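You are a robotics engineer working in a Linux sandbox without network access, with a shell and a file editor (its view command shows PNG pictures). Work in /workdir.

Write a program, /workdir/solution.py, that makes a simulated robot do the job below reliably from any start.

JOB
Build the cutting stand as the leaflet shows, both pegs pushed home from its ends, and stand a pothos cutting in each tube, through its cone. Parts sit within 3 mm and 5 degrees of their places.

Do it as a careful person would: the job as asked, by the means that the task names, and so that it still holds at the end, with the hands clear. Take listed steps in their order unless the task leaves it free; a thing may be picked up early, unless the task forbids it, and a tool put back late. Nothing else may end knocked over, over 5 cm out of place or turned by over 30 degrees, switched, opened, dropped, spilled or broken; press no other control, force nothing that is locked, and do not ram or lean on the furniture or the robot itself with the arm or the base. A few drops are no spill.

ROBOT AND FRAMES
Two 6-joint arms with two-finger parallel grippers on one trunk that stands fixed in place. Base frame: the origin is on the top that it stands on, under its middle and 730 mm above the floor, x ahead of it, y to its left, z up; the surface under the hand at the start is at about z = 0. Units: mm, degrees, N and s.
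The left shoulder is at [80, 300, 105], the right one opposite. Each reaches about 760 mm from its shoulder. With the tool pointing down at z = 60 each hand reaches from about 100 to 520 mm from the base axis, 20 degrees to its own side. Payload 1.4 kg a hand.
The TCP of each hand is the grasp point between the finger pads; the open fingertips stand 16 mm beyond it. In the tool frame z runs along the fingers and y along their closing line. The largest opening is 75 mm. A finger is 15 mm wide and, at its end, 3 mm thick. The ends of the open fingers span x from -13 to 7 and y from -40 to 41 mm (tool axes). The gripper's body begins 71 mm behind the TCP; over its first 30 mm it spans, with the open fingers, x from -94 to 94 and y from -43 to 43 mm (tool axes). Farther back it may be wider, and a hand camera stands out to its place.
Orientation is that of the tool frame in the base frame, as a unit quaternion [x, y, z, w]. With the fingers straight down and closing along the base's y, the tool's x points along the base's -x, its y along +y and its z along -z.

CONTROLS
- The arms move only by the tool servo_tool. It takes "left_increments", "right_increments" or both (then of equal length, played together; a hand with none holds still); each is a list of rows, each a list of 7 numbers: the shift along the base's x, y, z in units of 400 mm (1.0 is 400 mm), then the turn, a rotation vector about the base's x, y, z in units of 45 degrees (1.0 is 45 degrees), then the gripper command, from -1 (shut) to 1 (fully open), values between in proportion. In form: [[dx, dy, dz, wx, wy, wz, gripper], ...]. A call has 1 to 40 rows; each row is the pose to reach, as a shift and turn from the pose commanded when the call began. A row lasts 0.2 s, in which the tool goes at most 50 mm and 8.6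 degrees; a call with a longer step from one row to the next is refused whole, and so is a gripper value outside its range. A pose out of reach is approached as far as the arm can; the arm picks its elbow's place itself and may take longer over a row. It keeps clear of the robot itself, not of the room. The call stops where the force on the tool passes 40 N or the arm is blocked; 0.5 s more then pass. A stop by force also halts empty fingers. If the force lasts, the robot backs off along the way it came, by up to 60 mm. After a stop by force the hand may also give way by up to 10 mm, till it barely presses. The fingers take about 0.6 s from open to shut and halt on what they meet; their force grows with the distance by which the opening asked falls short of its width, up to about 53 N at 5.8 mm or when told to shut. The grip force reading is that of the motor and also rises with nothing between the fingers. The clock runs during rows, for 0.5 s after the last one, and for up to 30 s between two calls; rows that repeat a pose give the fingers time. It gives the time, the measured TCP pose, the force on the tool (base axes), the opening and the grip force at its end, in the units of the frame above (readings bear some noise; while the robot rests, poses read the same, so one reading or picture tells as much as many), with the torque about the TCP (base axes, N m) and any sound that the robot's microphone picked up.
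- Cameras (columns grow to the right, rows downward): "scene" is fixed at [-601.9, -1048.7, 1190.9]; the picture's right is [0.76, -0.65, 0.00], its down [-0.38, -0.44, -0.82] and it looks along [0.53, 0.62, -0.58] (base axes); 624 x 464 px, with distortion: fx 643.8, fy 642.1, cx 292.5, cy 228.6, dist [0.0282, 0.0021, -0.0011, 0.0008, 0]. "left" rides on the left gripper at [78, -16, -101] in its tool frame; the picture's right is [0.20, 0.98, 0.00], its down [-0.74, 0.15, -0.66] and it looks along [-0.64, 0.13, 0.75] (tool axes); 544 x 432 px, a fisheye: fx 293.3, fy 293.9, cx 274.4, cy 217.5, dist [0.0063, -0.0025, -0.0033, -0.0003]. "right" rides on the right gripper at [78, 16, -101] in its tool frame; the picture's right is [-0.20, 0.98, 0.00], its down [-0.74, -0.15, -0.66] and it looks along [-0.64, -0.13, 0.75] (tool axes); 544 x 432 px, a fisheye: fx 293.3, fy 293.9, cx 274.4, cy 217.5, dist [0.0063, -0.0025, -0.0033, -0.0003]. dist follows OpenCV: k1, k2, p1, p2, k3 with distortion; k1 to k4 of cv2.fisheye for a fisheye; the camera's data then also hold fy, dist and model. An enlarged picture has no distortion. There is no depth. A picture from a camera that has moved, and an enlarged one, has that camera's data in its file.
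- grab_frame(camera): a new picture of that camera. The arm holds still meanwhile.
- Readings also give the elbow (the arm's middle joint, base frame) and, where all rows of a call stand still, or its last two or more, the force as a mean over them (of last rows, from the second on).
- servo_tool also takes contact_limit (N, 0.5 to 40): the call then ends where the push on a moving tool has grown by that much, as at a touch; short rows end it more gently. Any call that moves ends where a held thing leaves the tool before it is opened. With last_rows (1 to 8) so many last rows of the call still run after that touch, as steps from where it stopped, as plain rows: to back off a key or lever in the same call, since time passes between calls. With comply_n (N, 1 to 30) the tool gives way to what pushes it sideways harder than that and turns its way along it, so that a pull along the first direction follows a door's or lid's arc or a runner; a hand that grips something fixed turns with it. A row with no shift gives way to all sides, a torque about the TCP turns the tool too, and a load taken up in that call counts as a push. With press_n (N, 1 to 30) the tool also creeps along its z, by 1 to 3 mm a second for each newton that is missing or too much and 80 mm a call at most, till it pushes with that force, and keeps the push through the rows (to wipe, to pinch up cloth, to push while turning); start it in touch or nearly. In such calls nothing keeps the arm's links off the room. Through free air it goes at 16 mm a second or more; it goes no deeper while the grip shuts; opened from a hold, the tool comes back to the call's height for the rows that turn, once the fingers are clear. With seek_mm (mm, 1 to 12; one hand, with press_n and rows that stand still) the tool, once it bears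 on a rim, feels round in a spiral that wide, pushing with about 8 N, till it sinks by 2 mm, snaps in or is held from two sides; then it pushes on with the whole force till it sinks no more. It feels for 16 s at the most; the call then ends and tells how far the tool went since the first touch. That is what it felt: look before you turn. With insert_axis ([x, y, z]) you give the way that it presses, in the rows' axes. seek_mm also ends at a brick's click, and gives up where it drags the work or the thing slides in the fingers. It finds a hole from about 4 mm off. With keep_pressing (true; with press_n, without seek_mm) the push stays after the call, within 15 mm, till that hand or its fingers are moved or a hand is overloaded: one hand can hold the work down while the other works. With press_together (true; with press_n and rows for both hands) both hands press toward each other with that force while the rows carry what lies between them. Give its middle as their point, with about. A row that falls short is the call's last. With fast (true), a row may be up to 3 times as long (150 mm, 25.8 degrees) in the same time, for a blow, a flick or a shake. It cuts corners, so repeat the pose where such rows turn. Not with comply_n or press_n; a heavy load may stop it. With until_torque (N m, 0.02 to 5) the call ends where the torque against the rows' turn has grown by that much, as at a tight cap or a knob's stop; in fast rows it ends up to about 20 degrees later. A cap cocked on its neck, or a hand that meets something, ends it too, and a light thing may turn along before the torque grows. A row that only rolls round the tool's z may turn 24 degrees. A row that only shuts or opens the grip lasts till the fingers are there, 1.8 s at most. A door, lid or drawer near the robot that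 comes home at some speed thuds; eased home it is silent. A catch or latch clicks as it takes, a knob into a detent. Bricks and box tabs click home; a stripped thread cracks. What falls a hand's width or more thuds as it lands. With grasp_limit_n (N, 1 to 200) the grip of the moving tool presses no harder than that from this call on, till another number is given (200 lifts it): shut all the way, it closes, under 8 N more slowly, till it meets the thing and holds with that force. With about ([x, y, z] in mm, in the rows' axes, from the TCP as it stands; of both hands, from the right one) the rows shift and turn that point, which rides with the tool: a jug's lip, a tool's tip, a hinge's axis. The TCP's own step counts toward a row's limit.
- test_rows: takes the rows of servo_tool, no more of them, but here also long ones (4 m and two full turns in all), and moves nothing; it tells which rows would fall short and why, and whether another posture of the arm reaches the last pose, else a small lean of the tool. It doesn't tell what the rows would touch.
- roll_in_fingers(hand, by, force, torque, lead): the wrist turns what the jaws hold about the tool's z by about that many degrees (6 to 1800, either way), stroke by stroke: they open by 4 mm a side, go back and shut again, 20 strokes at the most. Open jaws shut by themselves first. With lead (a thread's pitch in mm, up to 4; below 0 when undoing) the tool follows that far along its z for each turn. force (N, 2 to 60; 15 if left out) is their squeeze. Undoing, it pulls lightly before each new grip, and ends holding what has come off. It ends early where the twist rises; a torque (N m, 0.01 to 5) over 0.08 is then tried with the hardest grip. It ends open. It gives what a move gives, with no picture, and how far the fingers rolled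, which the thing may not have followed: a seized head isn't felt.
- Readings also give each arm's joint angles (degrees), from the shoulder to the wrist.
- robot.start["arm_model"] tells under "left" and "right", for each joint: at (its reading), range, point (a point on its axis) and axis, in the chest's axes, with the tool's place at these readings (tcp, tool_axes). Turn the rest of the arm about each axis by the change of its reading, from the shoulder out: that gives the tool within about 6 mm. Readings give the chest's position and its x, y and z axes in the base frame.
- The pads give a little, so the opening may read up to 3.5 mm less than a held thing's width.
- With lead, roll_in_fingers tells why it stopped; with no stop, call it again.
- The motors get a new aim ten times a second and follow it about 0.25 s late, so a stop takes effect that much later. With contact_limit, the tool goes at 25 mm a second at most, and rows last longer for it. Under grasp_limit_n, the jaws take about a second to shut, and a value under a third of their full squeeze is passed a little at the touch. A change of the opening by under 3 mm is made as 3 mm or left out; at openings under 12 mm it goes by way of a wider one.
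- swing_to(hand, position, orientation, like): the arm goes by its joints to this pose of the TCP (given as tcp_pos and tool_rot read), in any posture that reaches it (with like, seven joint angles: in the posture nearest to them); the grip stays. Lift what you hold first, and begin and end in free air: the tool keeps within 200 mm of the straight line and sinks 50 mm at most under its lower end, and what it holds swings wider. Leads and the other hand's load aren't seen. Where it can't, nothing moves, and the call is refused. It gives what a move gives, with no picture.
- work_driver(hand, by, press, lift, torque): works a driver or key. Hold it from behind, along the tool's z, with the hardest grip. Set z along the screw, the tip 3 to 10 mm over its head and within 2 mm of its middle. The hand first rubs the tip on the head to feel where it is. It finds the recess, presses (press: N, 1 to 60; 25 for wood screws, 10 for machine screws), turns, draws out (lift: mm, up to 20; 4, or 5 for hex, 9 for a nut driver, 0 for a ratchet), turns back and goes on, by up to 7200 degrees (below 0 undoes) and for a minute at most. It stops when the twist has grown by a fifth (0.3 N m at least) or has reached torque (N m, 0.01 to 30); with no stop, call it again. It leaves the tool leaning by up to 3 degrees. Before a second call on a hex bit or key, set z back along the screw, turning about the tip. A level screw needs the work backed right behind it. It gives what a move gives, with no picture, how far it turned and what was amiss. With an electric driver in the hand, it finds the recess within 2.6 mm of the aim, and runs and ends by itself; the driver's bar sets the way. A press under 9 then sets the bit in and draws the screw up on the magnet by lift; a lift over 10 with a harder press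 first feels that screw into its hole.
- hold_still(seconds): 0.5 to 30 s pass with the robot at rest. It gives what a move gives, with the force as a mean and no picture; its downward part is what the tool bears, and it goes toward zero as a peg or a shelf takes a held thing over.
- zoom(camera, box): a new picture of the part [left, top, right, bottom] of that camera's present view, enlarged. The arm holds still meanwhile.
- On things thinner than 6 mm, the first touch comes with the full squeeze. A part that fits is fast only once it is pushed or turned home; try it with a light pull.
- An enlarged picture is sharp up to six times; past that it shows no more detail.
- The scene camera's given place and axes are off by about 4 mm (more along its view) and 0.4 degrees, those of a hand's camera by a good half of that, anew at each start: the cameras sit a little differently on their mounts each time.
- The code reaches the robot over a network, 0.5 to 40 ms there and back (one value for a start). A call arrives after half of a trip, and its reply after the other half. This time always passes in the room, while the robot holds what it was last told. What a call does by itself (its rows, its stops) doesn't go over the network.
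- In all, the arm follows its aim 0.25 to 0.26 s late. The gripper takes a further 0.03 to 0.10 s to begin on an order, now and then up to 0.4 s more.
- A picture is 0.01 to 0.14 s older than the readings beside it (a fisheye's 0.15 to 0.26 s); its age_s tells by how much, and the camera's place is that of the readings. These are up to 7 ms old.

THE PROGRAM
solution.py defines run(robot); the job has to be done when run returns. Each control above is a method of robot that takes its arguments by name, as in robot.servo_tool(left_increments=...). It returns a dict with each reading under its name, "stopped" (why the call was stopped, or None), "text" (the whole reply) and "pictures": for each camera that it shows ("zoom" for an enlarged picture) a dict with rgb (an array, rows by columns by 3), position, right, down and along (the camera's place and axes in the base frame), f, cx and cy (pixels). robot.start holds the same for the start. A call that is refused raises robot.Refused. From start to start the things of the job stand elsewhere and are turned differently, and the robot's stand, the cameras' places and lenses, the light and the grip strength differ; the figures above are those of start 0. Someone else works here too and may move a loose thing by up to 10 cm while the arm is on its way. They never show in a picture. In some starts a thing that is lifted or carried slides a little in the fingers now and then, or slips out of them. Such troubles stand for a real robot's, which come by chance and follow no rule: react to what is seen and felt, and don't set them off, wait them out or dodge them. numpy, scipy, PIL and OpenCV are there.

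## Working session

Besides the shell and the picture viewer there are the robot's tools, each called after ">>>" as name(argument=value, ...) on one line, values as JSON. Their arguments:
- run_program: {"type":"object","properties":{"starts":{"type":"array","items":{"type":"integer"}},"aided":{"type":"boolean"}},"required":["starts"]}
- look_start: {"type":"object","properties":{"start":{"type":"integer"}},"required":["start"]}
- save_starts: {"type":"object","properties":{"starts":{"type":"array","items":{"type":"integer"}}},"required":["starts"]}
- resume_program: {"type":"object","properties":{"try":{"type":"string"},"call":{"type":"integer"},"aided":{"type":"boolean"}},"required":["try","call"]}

Start 0 reads:
time_s: 0.0
left_tcp_pos: [397.2, 295.3, 112.5]
left_tool_rot: [-0.001, 1.0, -0.004, -0.007]
left_contact_force: [0.3, -0.7, -0.4]
left_torque: [-0.01, 0.0, 0.02]
left_grip_width: 75.0
left_finger_force: 0.1
left_joint angles: [0.5, 25.3, 0.0, 76.6, 79.0, 89.5, 0.6]
left_elbow: [192.9, 299.2, 343.9]
right_tcp_pos: [395.9, -295.6, 119.3]
right_tool_rot: [0.003, 1.0, 0.003, -0.018]
right_contact_force: [0.9, -0.2, 0.0]
right_torque: [0.01, 0.0, -0.01]
right_grip_width: 75.0
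right_finger_force: 0.0
right_joint angles: [0.5, 26.3, 0.0, 73.8, 82.0, 89.7, 0.8]
right_elbow: [196.9, -298.9, 341.9]
chest position: [0.0, -0.1, 105.1]
chest axes: [[1.0, 0.0, 0.0], [0.0, 1.0, 0.0], [0.0, 0.0, 1.0]]
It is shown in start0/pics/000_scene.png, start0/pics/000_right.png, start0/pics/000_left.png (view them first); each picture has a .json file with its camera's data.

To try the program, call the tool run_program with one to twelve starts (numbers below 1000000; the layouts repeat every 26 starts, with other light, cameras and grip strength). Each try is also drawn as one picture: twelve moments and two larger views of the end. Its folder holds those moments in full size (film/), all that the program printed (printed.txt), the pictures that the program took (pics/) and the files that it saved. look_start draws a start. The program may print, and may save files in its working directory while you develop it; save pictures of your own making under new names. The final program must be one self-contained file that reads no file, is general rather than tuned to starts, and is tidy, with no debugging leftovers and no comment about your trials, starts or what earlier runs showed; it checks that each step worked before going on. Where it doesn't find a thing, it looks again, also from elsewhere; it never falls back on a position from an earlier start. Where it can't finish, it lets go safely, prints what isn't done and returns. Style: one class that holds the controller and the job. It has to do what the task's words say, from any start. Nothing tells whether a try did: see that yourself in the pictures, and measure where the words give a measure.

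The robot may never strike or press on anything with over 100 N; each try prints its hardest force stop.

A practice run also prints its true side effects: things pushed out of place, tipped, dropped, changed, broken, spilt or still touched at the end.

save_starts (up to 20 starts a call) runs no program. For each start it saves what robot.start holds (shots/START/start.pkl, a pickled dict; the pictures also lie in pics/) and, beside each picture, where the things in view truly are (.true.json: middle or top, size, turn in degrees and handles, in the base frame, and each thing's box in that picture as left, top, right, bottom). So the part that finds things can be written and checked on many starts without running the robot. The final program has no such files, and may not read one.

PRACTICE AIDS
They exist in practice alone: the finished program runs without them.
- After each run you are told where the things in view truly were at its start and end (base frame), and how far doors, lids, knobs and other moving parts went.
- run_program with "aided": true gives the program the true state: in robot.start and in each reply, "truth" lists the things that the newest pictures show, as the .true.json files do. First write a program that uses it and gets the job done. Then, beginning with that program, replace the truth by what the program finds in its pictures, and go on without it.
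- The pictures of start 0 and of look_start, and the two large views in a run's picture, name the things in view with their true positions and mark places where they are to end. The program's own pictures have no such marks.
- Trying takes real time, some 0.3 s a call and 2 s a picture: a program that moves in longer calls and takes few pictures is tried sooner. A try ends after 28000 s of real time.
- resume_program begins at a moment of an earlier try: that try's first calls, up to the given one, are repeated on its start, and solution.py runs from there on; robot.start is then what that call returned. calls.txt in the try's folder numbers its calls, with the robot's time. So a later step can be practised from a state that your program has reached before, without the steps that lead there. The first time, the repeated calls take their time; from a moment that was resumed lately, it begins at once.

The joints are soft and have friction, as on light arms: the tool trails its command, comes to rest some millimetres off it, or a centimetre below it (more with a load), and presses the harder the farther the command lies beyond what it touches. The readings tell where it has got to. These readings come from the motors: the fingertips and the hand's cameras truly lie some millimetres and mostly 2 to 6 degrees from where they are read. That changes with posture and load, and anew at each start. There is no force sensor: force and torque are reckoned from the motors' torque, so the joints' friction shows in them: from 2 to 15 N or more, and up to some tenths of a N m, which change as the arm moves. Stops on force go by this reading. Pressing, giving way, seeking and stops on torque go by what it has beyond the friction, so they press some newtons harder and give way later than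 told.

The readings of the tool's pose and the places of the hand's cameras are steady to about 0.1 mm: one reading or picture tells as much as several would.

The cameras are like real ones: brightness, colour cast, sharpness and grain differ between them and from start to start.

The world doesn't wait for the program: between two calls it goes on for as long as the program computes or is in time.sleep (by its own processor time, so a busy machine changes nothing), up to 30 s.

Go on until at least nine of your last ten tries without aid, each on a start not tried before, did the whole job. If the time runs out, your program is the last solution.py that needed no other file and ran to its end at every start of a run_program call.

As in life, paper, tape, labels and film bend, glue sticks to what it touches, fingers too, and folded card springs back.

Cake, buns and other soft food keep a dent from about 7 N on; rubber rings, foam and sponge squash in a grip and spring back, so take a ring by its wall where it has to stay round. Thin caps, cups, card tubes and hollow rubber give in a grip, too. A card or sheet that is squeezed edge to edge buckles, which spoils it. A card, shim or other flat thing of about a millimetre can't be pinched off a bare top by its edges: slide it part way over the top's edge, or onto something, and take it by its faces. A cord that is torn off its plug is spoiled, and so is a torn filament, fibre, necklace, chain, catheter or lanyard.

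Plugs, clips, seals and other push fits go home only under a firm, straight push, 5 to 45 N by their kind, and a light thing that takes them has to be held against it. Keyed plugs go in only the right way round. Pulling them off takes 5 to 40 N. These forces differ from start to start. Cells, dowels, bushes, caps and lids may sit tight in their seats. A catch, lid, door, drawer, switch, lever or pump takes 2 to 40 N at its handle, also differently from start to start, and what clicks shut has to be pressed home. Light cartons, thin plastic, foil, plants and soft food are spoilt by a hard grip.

```bash
cd /workdir && ls -laR . | head -50 && cat start0/pics/*.json; nproc; free -g; python3 -c "import cv2, numpy, scipy; print(cv2.__version__, numpy.__version__, scipy.__version__)"; pip list 2>/dev/null
```

```text
.:
total 16
drwxr-xr-x  4 agent agent 4096 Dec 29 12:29 .
drwxr-xr-x 22 root  root  4096 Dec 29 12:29 ..
drwxr-xr-x  2 agent agent 4096 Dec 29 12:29 pics
drwxr-xr-x  3 agent agent 4096 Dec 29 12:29 start0

./pics:
total 8
drwxr-xr-x 2 agent agent 4096 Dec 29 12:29 .
drwxr-xr-x 4 agent agent 4096 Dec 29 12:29 ..

./start0:
total 12
drwxr-xr-x 3 agent agent 4096 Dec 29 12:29 .
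drwxr-xr-x 4 agent agent 4096 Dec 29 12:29 ..
drwxr-xr-x 2 agent agent 4096 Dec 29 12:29 pics

./start0/pics:
total 1028
drwxr-xr-x 2 agent agent   4096 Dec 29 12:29 .
drwxr-xr-x 3 agent agent   4096 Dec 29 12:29 ..
-rw-r--r-- 1 agent agent    273 Jan  1  1970 000_left.json
-rw-r--r-- 1 agent agent 322245 Jan  1  1970 000_left.png
-rw-r--r-- 1 agent agent    274 Jan  1  1970 000_right.json
-rw-r--r-- 1 agent agent 247516 Jan  1  1970 000_right.png
-rw-r--r-- 1 agent agent    276 Jan  1  1970 000_scene.json
-rw-r--r-- 1 agent agent 457286 Jan  1  1970 000_scene.png
{"position": [321.3, 280.2, 214.1], "right": [-0.204, 0.9789, -0.0054], "down": [0.7467, 0.1592, 0.6459], "along": [0.6331, 0.1278, -0.7634], "f": 293.3, "cx": 274.4, "cy": 217.5, "fy": 293.9, "dist": [0.0063, -0.0025, -0.0033, -0.0003], "model": "fisheye", "age_s": 0.164}{"position": [321.3, -279.9, 221.8], "right": [0.2092, 0.9778, -0.0027], "down": [0.76, -0.1609, 0.6297], "along": [0.6153, -0.1338, -0.7769], "f": 293.3, "cx": 274.4, "cy": 217.5, "fy": 293.9, "dist": [0.0063, -0.0025, -0.0033, -0.0003], "model": "fisheye", "age_s": 0.194}{"position": [-601.9, -1048.7, 1190.9], "right": [0.761, -0.6487, 0.0], "down": [-0.3757, -0.4408, -0.8152], "along": [0.5289, 0.6204, -0.5792], "f": 643.8, "cx": 292.5, "cy": 228.6, "fy": 642.1, "dist": [0.0282, 0.0021, -0.0011, 0.0008, 0], "model": "radial", "age_s": 0.051}2
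               total        used        free      shared  buff/cache   available
Mem:               3           0           3           0           0           3
Swap:              0           0           0
4.12.0 2.3.5 1.16.1
```

View /workdir/start0/pics/000_scene.png

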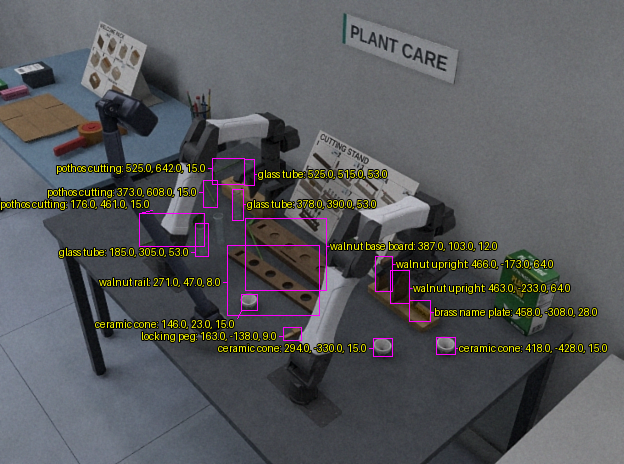

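View /workdir/start0/pics/000_left.png

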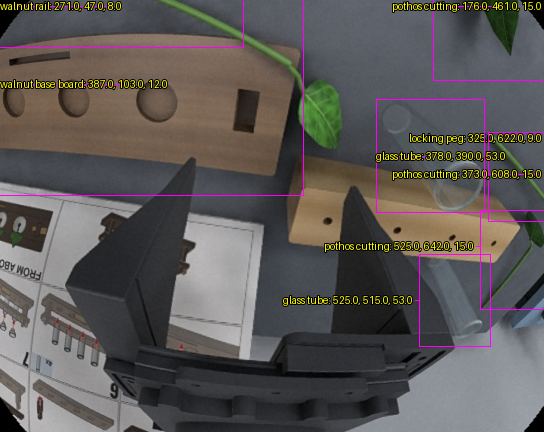

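View /workdir/start0/pics/000_right.png

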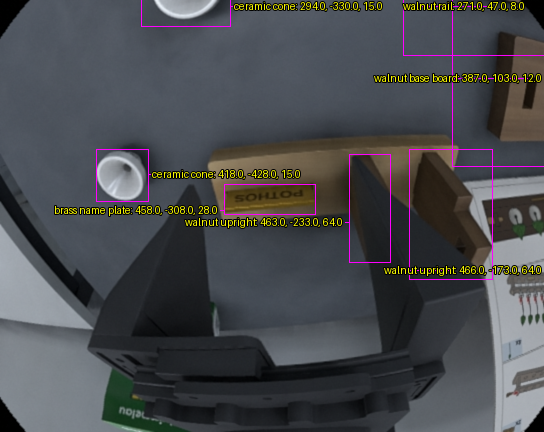

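>>> save_starts(starts=[0,1,2,3,4,5,6,7,8,9,10,11,12])

```text
shots/0: start.pkl, pics/000_scene.true.json, pics/000_right.true.json, pics/000_left.true.json
shots/1: start.pkl, pics/000_scene.true.json, pics/000_right.true.json, pics/000_left.true.json
shots/2: start.pkl, pics/000_scene.true.json, pics/000_right.true.json, pics/000_left.true.json
shots/3: start.pkl, pics/000_scene.true.json, pics/000_right.true.json, pics/000_left.true.json
shots/4: start.pkl, pics/000_scene.true.json, pics/000_right.true.json, pics/000_left.true.json
shots/5: start.pkl, pics/000_scene.true.json, pics/000_right.true.json, pics/000_left.true.json
shots/6: start.pkl, pics/000_scene.true.json, pics/000_right.true.json, pics/000_left.true.json
shots/7: start.pkl, pics/000_scene.true.json, pics/000_right.true.json, pics/000_left.true.json
shots/8: start.pkl, pics/000_scene.true.json, pics/000_right.true.json, pics/000_left.true.json
shots/9: start.pkl, pics/000_scene.true.json, pics/000_right.true.json, pics/000_left.true.json
shots/10: start.pkl, pics/000_scene.true.json, pics/000_right.true.json, pics/000_left.true.json
shots/11: start.pkl, pics/000_scene.true.json, pics/000_right.true.json, pics/000_left.true.json
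shots/12: start.pkl, pics/000_scene.true.json, pics/000_right.true.json, pics/000_left.true.json
```

>>> look_start(start=1)

```text
time_s: 0.0
left_tcp_pos: [205.0, 518.8, 111.1]
left_tool_rot: [0.0, 1.0, 0.002, -0.004]
left_contact_force: [-0.2, -0.1, 0.4]
left_torque: [-0.02, 0.01, 0.0]
left_grip_width: 75.1
left_finger_force: 0.0
left_joint angles: [-48.9, 4.0, 0.0, 103.8, 72.4, 90.5, -48.9]
left_elbow: [85.1, 329.0, 368.0]
right_tcp_pos: [397.6, -294.7, 119.3]
right_tool_rot: [0.002, 1.0, 0.005, -0.013]
right_contact_force: [0.3, -0.6, 0.0]
right_torque: [-0.01, -0.03, -0.03]
right_grip_width: 75.1
right_finger_force: 0.1
right_joint angles: [0.5, 26.1, 0.0, 73.9, 81.5, 89.4, 0.7]
right_elbow: [196.0, -299.1, 341.9]
chest position: [-0.1, -0.2, 104.9]
chest axes: [[1.0, 0.0, 0.0], [0.0, 1.0, 0.0], [0.0, 0.0, 1.0]]
pictures: runs/002_start1/pics/000_scene.png, runs/002_start1/pics/000_right.png, runs/002_start1/pics/000_left.png
```

```bash
cd /workdir && ls -R shots/0 runs; for f in shots/0/pics/*.true.json; do echo $f; cat $f; echo; done; python3 -c "
import pickle
d=pickle.load(open('shots/0/start.pkl','rb'))
for k,v in d.items():
    if k=='pictures':
        for c,p in v.items(): print(c,{a:(b if a!='rgb' else b.shape) for a,b in p.items()})
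    else: print(k,repr(v))
"
```

```text
runs:
002_start1

runs/002_start1:
pics

runs/002_start1/pics:
000_left.json
000_left.png
000_right.json
000_right.png
000_scene.json
000_scene.png

shots/0:
pics
start.pkl

shots/0/pics:
000_left.json
000_left.png
000_left.true.json
000_right.json
000_right.png
000_right.true.json
000_scene.json
000_scene.png
000_scene.true.json
shots/0/pics/000_left.true.json
{"time_s": 0.0, "things": [{"name": "walnut base board", "centre": [387.0, 103.0, 12.0], "size": [400.0, 96.0, 24.0], "yaw": -91.0, "tilt": 0, "foot_top_z": [0.0, 24.0], "box": [-57, -32, 303, 195]}, {"name": "walnut rail", "centre": [271.0, 47.0, 8.0], "size": [400.0, 54.0, 15.0], "yaw": -86.0, "tilt": 0, "foot_top_z": [0.0, 15.0], "box": [-26, -114, 243, 47]}, {"name": "walnut upright", "centre": [466.0, -173.0, 64.0], "size": [14.0, 54.0, 113.0], "yaw": -93.0, "tilt": 0, "foot_top_z": [7.0, 120.0]}, {"name": "locking peg", "centre": [325.0, 622.0, 9.0], "size": [46.0, 16.0, 17.0], "yaw": -31.0, "tilt": 0, "foot_top_z": [0.0, 17.0], "box": [551, 114, 588, 165]}, {"name": "walnut upright", "centre": [463.0, -233.0, 64.0], "size": [14.0, 54.0, 113.0], "yaw": -93.0, "tilt": 0, "foot_top_z": [7.0, 120.0]}, {"name": "locking peg", "centre": [163.0, -138.0, 9.0], "size": [46.0, 16.0, 17.0], "yaw": -9.0, "tilt": 0, "foot_top_z": [0.0, 17.0]}, {"name": "brass name plate", "centre": [458.0, -308.0, 28.0], "size": [70.0, 5.0, 32.0], "yaw": -93.0, "tilt": 0, "foot_top_z": [12.0, 44.0]}, {"name": "glass tube", "centre": [525.0, 515.0, 53.0], "size": [30.0, 30.0, 105.0], "yaw": -152.0, "tilt": 0, "foot_top_z": [0.0, 105.0], "box": [419, 254, 490, 346]}, {"name": "ceramic cone", "centre": [418.0, -428.0, 15.0], "size": [44.0, 44.0, 30.0], "yaw": 131.0, "tilt": 0, "foot_top_z": [0.0, 30.0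]}, {"name": "pothos cutting", "centre": [373.0, 608.0, 15.0], "size": [46.0, 60.0, 229.0], "yaw": 110.0, "tilt": 85, "foot_top_z": [-20.0, 51.0], "box": [488, 132, 591, 221]}, {"name": "glass tube", "centre": [378.0, 390.0, 53.0], "size": [30.0, 30.0, 105.0], "yaw": 134.0, "tilt": 0, "foot_top_z": [0.0, 105.0], "box": [376, 99, 484, 212]}, {"name": "ceramic cone", "centre": [146.0, 23.0, 15.0], "size": [44.0, 44.0, 30.0], "yaw": 122.0, "tilt": 0, "foot_top_z": [0.0, 30.0]}, {"name": "pothos cutting", "centre": [525.0, 642.0, 15.0], "size": [46.0, 60.0, 229.0], "yaw": -130.0, "tilt": 85, "foot_top_z": [-20.0, 51.0], "box": [480, 210, 546, 309]}, {"name": "glass tube", "centre": [185.0, 305.0, 53.0], "size": [30.0, 30.0, 105.0], "yaw": -123.0, "tilt": 0, "foot_top_z": [0.0, 105.0]}, {"name": "ceramic cone", "centre": [294.0, -330.0, 15.0], "size": [44.0, 44.0, 30.0], "yaw": -31.0, "tilt": 0, "foot_top_z": [0.0, 30.0]}, {"name": "pothos cutting", "centre": [176.0, 461.0, 15.0], "size": [46.0, 60.0, 229.0], "yaw": 21.0, "tilt": 85, "foot_top_z": [-20.0, 51.0], "box": [433, -88, 563, 80]}]}
shots/0/pics/000_right.true.json
{"time_s": 0.0, "things": [{"name": "walnut base board", "centre": [387.0, 103.0, 12.0], "size": [400.0, 96.0, 24.0], "yaw": -91.0, "tilt": 0, "foot_top_z": [0.0, 24.0], "box": [452, -8, 603, 166]}, {"name": "walnut rail", "centre": [271.0, 47.0, 8.0], "size": [400.0, 54.0, 15.0], "yaw": -86.0, "tilt": 0, "foot_top_z": [0.0, 15.0], "box": [403, -97, 578, 55]}, {"name": "walnut upright", "centre": [466.0, -173.0, 64.0], "size": [14.0, 54.0, 113.0], "yaw": -93.0, "tilt": 0, "foot_top_z": [7.0, 120.0], "box": [409, 149, 492, 279]}, {"name": "locking peg", "centre": [325.0, 622.0, 9.0], "size": [46.0, 16.0, 17.0], "yaw": -31.0, "tilt": 0, "foot_top_z": [0.0, 17.0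]}, {"name": "walnut upright", "centre": [463.0, -233.0, 64.0], "size": [14.0, 54.0, 113.0], "yaw": -93.0, "tilt": 0, "foot_top_z": [7.0, 120.0], "box": [349, 154, 390, 262]}, {"name": "locking peg", "centre": [163.0, -138.0, 9.0], "size": [46.0, 16.0, 17.0], "yaw": -9.0, "tilt": 0, "foot_top_z": [0.0, 17.0]}, {"name": "brass name plate", "centre": [458.0, -308.0, 28.0], "size": [70.0, 5.0, 32.0], "yaw": -93.0, "tilt": 0, "foot_top_z": [12.0, 44.0], "box": [224, 184, 315, 214]}, {"name": "glass tube", "centre": [525.0, 515.0, 53.0], "size": [30.0, 30.0, 105.0], "yaw": -152.0, "tilt": 0, "foot_top_z": [0.0, 105.0]}, {"name": "ceramic cone", "centre": [418.0, -428.0, 15.0], "size": [44.0, 44.0, 30.0], "yaw": 131.0, "tilt": 0, "foot_top_z": [0.0, 30.0], "box": [96, 149, 148, 201]}, {"name": "pothos cutting", "centre": [373.0, 608.0, 15.0], "size": [46.0, 60.0, 229.0], "yaw": 110.0, "tilt": 85, "foot_top_z": [-20.0, 51.0]}, {"name": "glass tube", "centre": [378.0, 390.0, 53.0], "size": [30.0, 30.0, 105.0], "yaw": 134.0, "tilt": 0, "foot_top_z": [0.0, 105.0]}, {"name": "ceramic cone", "centre": [146.0, 23.0, 15.0], "size": [44.0, 44.0, 30.0], "yaw": 122.0, "tilt": 0, "foot_top_z": [0.0, 30.0]}, {"name": "pothos cutting", "centre": [525.0, 642.0, 15.0], "size": [46.0, 60.0, 229.0], "yaw": -130.0, "tilt": 85, "foot_top_z": [-20.0, 51.0]}, {"name": "glass tube", "centre": [185.0, 305.0, 53.0], "size": [30.0, 30.0, 105.0], "yaw": -123.0, "tilt": 0, "foot_top_z": [0.0, 105.0]}, {"name": "ceramic cone", "centre": [294.0, -330.0, 15.0], "size": [44.0, 44.0, 30.0], "yaw": -31.0, "tilt": 0, "foot_top_z": [0.0, 30.0], "box": [141, -52, 230, 26]}, {"name": "pothos cutting", "centre": [176.0, 461.0, 15.0], "size": [46.0, 60.0, 229.0], "yaw": 21.0, "tilt": 85, "foot_top_z": [-20.0, 51.0]}]}
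shots/0/pics/000_scene.true.json
{"time_s": 0.0, "things": [{"name": "walnut base board", "centre": [387.0, 103.0, 12.0], "size": [400.0, 96.0, 24.0], "yaw": -91.0, "tilt": 0, "foot_top_z": [0.0, 24.0], "box": [245, 218, 326, 290]}, {"name": "walnut rail", "centre": [271.0, 47.0, 8.0], "size": [400.0, 54.0, 15.0], "yaw": -86.0, "tilt": 0, "foot_top_z": [0.0, 15.0], "box": [227, 245, 319, 315]}, {"name": "walnut upright", "centre": [466.0, -173.0, 64.0], "size": [14.0, 54.0, 113.0], "yaw": -93.0, "tilt": 0, "foot_top_z": [7.0, 120.0], "box": [375, 256, 392, 291]}, {"name": "locking peg", "centre": [325.0, 622.0, 9.0], "size": [46.0, 16.0, 17.0], "yaw": -31.0, "tilt": 0, "foot_top_z": [0.0, 17.0]}, {"name": "walnut upright", "centre": [463.0, -233.0, 64.0], "size": [14.0, 54.0, 113.0], "yaw": -93.0, "tilt": 0, "foot_top_z": [7.0, 120.0], "box": [390, 270, 409, 303]}, {"name": "locking peg", "centre": [163.0, -138.0, 9.0], "size": [46.0, 16.0, 17.0], "yaw": -9.0, "tilt": 0, "foot_top_z": [0.0, 17.0], "box": [283, 327, 301, 340]}, {"name": "brass name plate", "centre": [458.0, -308.0, 28.0], "size": [70.0, 5.0, 32.0], "yaw": -93.0, "tilt": 0, "foot_top_z": [12.0, 44.0], "box": [409, 300, 430, 321]}, {"name": "glass tube", "centre": [525.0, 515.0, 53.0], "size": [30.0, 30.0, 105.0], "yaw": -152.0, "tilt": 0, "foot_top_z": [0.0, 105.0], "box": [244, 159, 254, 185]}, {"name": "ceramic cone", "centre": [418.0, -428.0, 15.0], "size": [44.0, 44.0, 30.0], "yaw": 131.0, "tilt": 0, "foot_top_z": [0.0, 30.0], "box": [436, 337, 455, 354]}, {"name": "pothos cutting", "centre": [373.0, 608.0, 15.0], "size": [46.0, 60.0, 229.0], "yaw": 110.0, "tilt": 85, "foot_top_z": [-20.0, 51.0], "box": [203, 180, 217, 207]}, {"name": "glass tube", "centre": [378.0, 390.0, 53.0], "size": [30.0, 30.0, 105.0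], "yaw": 134.0, "tilt": 0, "foot_top_z": [0.0, 105.0], "box": [232, 189, 243, 220]}, {"name": "ceramic cone", "centre": [146.0, 23.0, 15.0], "size": [44.0, 44.0, 30.0], "yaw": 122.0, "tilt": 0, "foot_top_z": [0.0, 30.0], "box": [241, 294, 257, 310]}, {"name": "pothos cutting", "centre": [525.0, 642.0, 15.0], "size": [46.0, 60.0, 229.0], "yaw": -130.0, "tilt": 85, "foot_top_z": [-20.0, 51.0], "box": [212, 158, 244, 184]}, {"name": "glass tube", "centre": [185.0, 305.0, 53.0], "size": [30.0, 30.0, 105.0], "yaw": -123.0, "tilt": 0, "foot_top_z": [0.0, 105.0], "box": [195, 223, 208, 256]}, {"name": "ceramic cone", "centre": [294.0, -330.0, 15.0], "size": [44.0, 44.0, 30.0], "yaw": -31.0, "tilt": 0, "foot_top_z": [0.0, 30.0], "box": [373, 338, 392, 356]}, {"name": "pothos cutting", "centre": [176.0, 461.0, 15.0], "size": [46.0, 60.0, 229.0], "yaw": 21.0, "tilt": 85, "foot_top_z": [-20.0, 51.0], "box": [139, 213, 204, 246]}]}
stopped None
text 'time_s: 0.0\nleft_tcp_pos: [397.2, 295.3, 112.5]\nleft_tool_rot: [-0.001, 1.0, -0.004, -0.007]\nleft_contact_force: [0.3, -0.7, -0.4]\nleft_torque: [-0.01, 0.0, 0.02]\nleft_grip_width: 75.0\nleft_finger_force: 0.1\nleft_joint angles: [0.5, 25.3, 0.0, 76.6, 79.0, 89.5, 0.6]\nleft_elbow: [192.9, 299.2, 343.9]\nright_tcp_pos: [395.9, -295.6, 119.3]\nright_tool_rot: [0.003, 1.0, 0.003, -0.018]\nright_contact_force: [0.9, -0.2, 0.0]\nright_torque: [0.01, 0.0, -0.01]\nright_grip_width: 75.0\nright_finger_force: 0.0\nright_joint angles: [0.5, 26.3, 0.0, 73.8, 82.0, 89.7, 0.8]\nright_elbow: [196.9, -298.9, 341.9]\nchest position: [0.0, -0.1, 105.1]\nchest axes: [[1.0, 0.0, 0.0], [0.0, 1.0, 0.0], [0.0, 0.0, 1.0]]'
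time_s 0.0
left_tcp_pos [397.2, 295.3, 112.5]
left_tool_rot [-0.001, 1.0, -0.004, -0.007]
left_contact_force [0.3, -0.7, -0.4]
left_torque [-0.01, 0.0, 0.02]
left_grip_width 75.0
left_finger_force 0.1
left_joint angles [0.5, 25.3, 0.0, 76.6, 79.0, 89.5, 0.6]
left_elbow [192.9, 299.2, 343.9]
right_tcp_pos [395.9, -295.6, 119.3]
right_tool_rot [0.003, 1.0, 0.003, -0.018]
right_contact_force [0.9, -0.2, 0.0]
right_torque [0.01, 0.0, -0.01]
right_grip_width 75.0
right_finger_force 0.0
right_joint angles [0.5, 26.3, 0.0, 73.8, 82.0, 89.7, 0.8]
right_elbow [196.9, -298.9, 341.9]
chest position [0.0, -0.1, 105.1]
chest axes [[1.0, 0.0, 0.0], [0.0, 1.0, 0.0], [0.0, 0.0, 1.0]]
scene {'position': array([ -601.9, -1048.7,  1190.9]), 'right': array([ 0.761 , -0.6487,  0.    ]), 'down': array([-0.3757, -0.4408, -0.8152]), 'along': array([ 0.5289,  0.6204, -0.5792]), 'f': 643.8, 'cx': 292.5, 'cy': 228.6, 'fy': 642.1, 'dist': array([ 0.0282,  0.0021, -0.0011,  0.0008,  0.    ]), 'model': 'radial', 'age_s': 0.051, 'rgb': (464, 624, 3)}
right {'position': array([ 321.3, -279.9,  221.8]), 'right': array([ 0.2092,  0.9778, -0.0027]), 'down': array([ 0.76  , -0.1609,  0.6297]), 'along': array([ 0.6153, -0.1338, -0.7769]), 'f': 293.3, 'cx': 274.4, 'cy': 217.5, 'fy': 293.9, 'dist': array([ 0.0063, -0.0025, -0.0033, -0.0003]), 'model': 'fisheye', 'age_s': 0.194, 'rgb': (432, 544, 3)}
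left {'position': array([321.3, 280.2, 214.1]), 'right': array([-0.204 ,  0.9789, -0.0054]), 'down': array([0.7467, 0.1592, 0.6459]), 'along': array([ 0.6331,  0.1278, -0.7634]), 'f': 293.3, 'cx': 274.4, 'cy': 217.5, 'fy': 293.9, 'dist': array([ 0.0063, -0.0025, -0.0033, -0.0003]), 'model': 'fisheye', 'age_s': 0.164, 'rgb': (432, 544, 3)}
arm_model {'left': {'at': [0.48, 25.26, 0.0, 76.62, 78.96, 89.55, 0.61], 'range': [[-148.0, 173.0], [-88.0, 118.0], [0.0, 0.0], [2.0, 175.0], [-88.0, 88.0], [2.0, 178.0], [-118.0, 118.0]], 'point': [[60.0, 300.0, -40.9], [80.0, 299.8, 0.0], [80.0, 299.8, 0.0], [192.6, 298.9, 238.8], [444.7, 296.7, 247.1], [483.1, 296.4, 172.5], [443.1, 296.5, 137.8]], 'axis': [[0.0, 0.0, -1.0], [0.0084, 1.0, 0.0], [0.0, 0.0, 0.0], [0.0084, 1.0, 0.0], [0.0084, 1.0, 0.0], [0.9999, -0.0084, -0.0145], [0.0146, 0.0077, 0.9999]], 'slides': [False, False, False, False, False, False, False], 'tcp': [397.2, 295.4, 7.5], 'tool_axes': [[-0.9999, -0.0022, 0.0146], [-0.0023, 1.0, -0.0077], [-0.0146, -0.0077, -0.9999]]}, 'right': {'at': [0.49, 26.29, 0.0, 73.81, 82.0, 89.7, 0.79], 'range': [[-148.0, 173.0], [-88.0, 118.0], [0.0, 0.0], [2.0, 175.0], [-88.0, 88.0], [2.0, 178.0], [-118.0, 118.0]], 'point': [[60.0, -300.0, -40.9], [80.0, -299.8, 0.0], [80.0, -299.8, 0.0], [196.9, -298.8, 236.7], [448.6, -296.6, 252.8], [485.4, -296.3, 177.4], [444.6, -296.5, 143.6]], 'axis': [[0.0, 0.0, 1.0], [-0.0086, 1.0, 0.0], [0.0, 0.0, 0.0], [-0.0086, 1.0, 0.0], [-0.0086, 1.0, 0.0], [-0.9993, -0.0086, 0.0367], [-0.0368, 0.0049, -0.9993]], 'slides': [False, False, False, False, False, False, False], 'tcp': [395.8, -295.7, 14.3], 'tool_axes': [[-0.9993, 0.0052, 0.0368], [0.0054, 1.0, 0.0047], [-0.0368, 0.0049, -0.9993]]}}
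```

View /workdir/runs/002_start1/pics/000_scene.png

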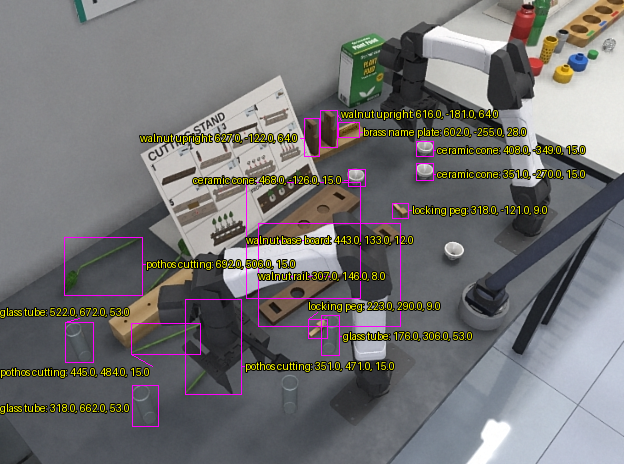

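>>> save_starts(starts=[13,14,15,16,17,18,19,20,21,22,23,24,25])

```text
shots/13: start.pkl, pics/000_scene.true.json, pics/000_right.true.json, pics/000_left.true.json
shots/14: start.pkl, pics/000_scene.true.json, pics/000_right.true.json, pics/000_left.true.json
shots/15: start.pkl, pics/000_scene.true.json, pics/000_right.true.json, pics/000_left.true.json
shots/16: start.pkl, pics/000_scene.true.json, pics/000_right.true.json, pics/000_left.true.json
shots/17: start.pkl, pics/000_scene.true.json, pics/000_right.true.json, pics/000_left.true.json
shots/18: start.pkl, pics/000_scene.true.json, pics/000_right.true.json, pics/000_left.true.json
shots/19: start.pkl, pics/000_scene.true.json, pics/000_right.true.json, pics/000_left.true.json
shots/20: start.pkl, pics/000_scene.true.json, pics/000_right.true.json, pics/000_left.true.json
shots/21: start.pkl, pics/000_scene.true.json, pics/000_right.true.json, pics/000_left.true.json
shots/22: start.pkl, pics/000_scene.true.json, pics/000_right.true.json, pics/000_left.true.json
shots/23: start.pkl, pics/000_scene.true.json, pics/000_right.true.json, pics/000_left.true.json
shots/24: start.pkl, pics/000_scene.true.json, pics/000_right.true.json, pics/000_left.true.json
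shots/25: start.pkl, pics/000_scene.true.json, pics/000_right.true.json, pics/000_left.true.json
```

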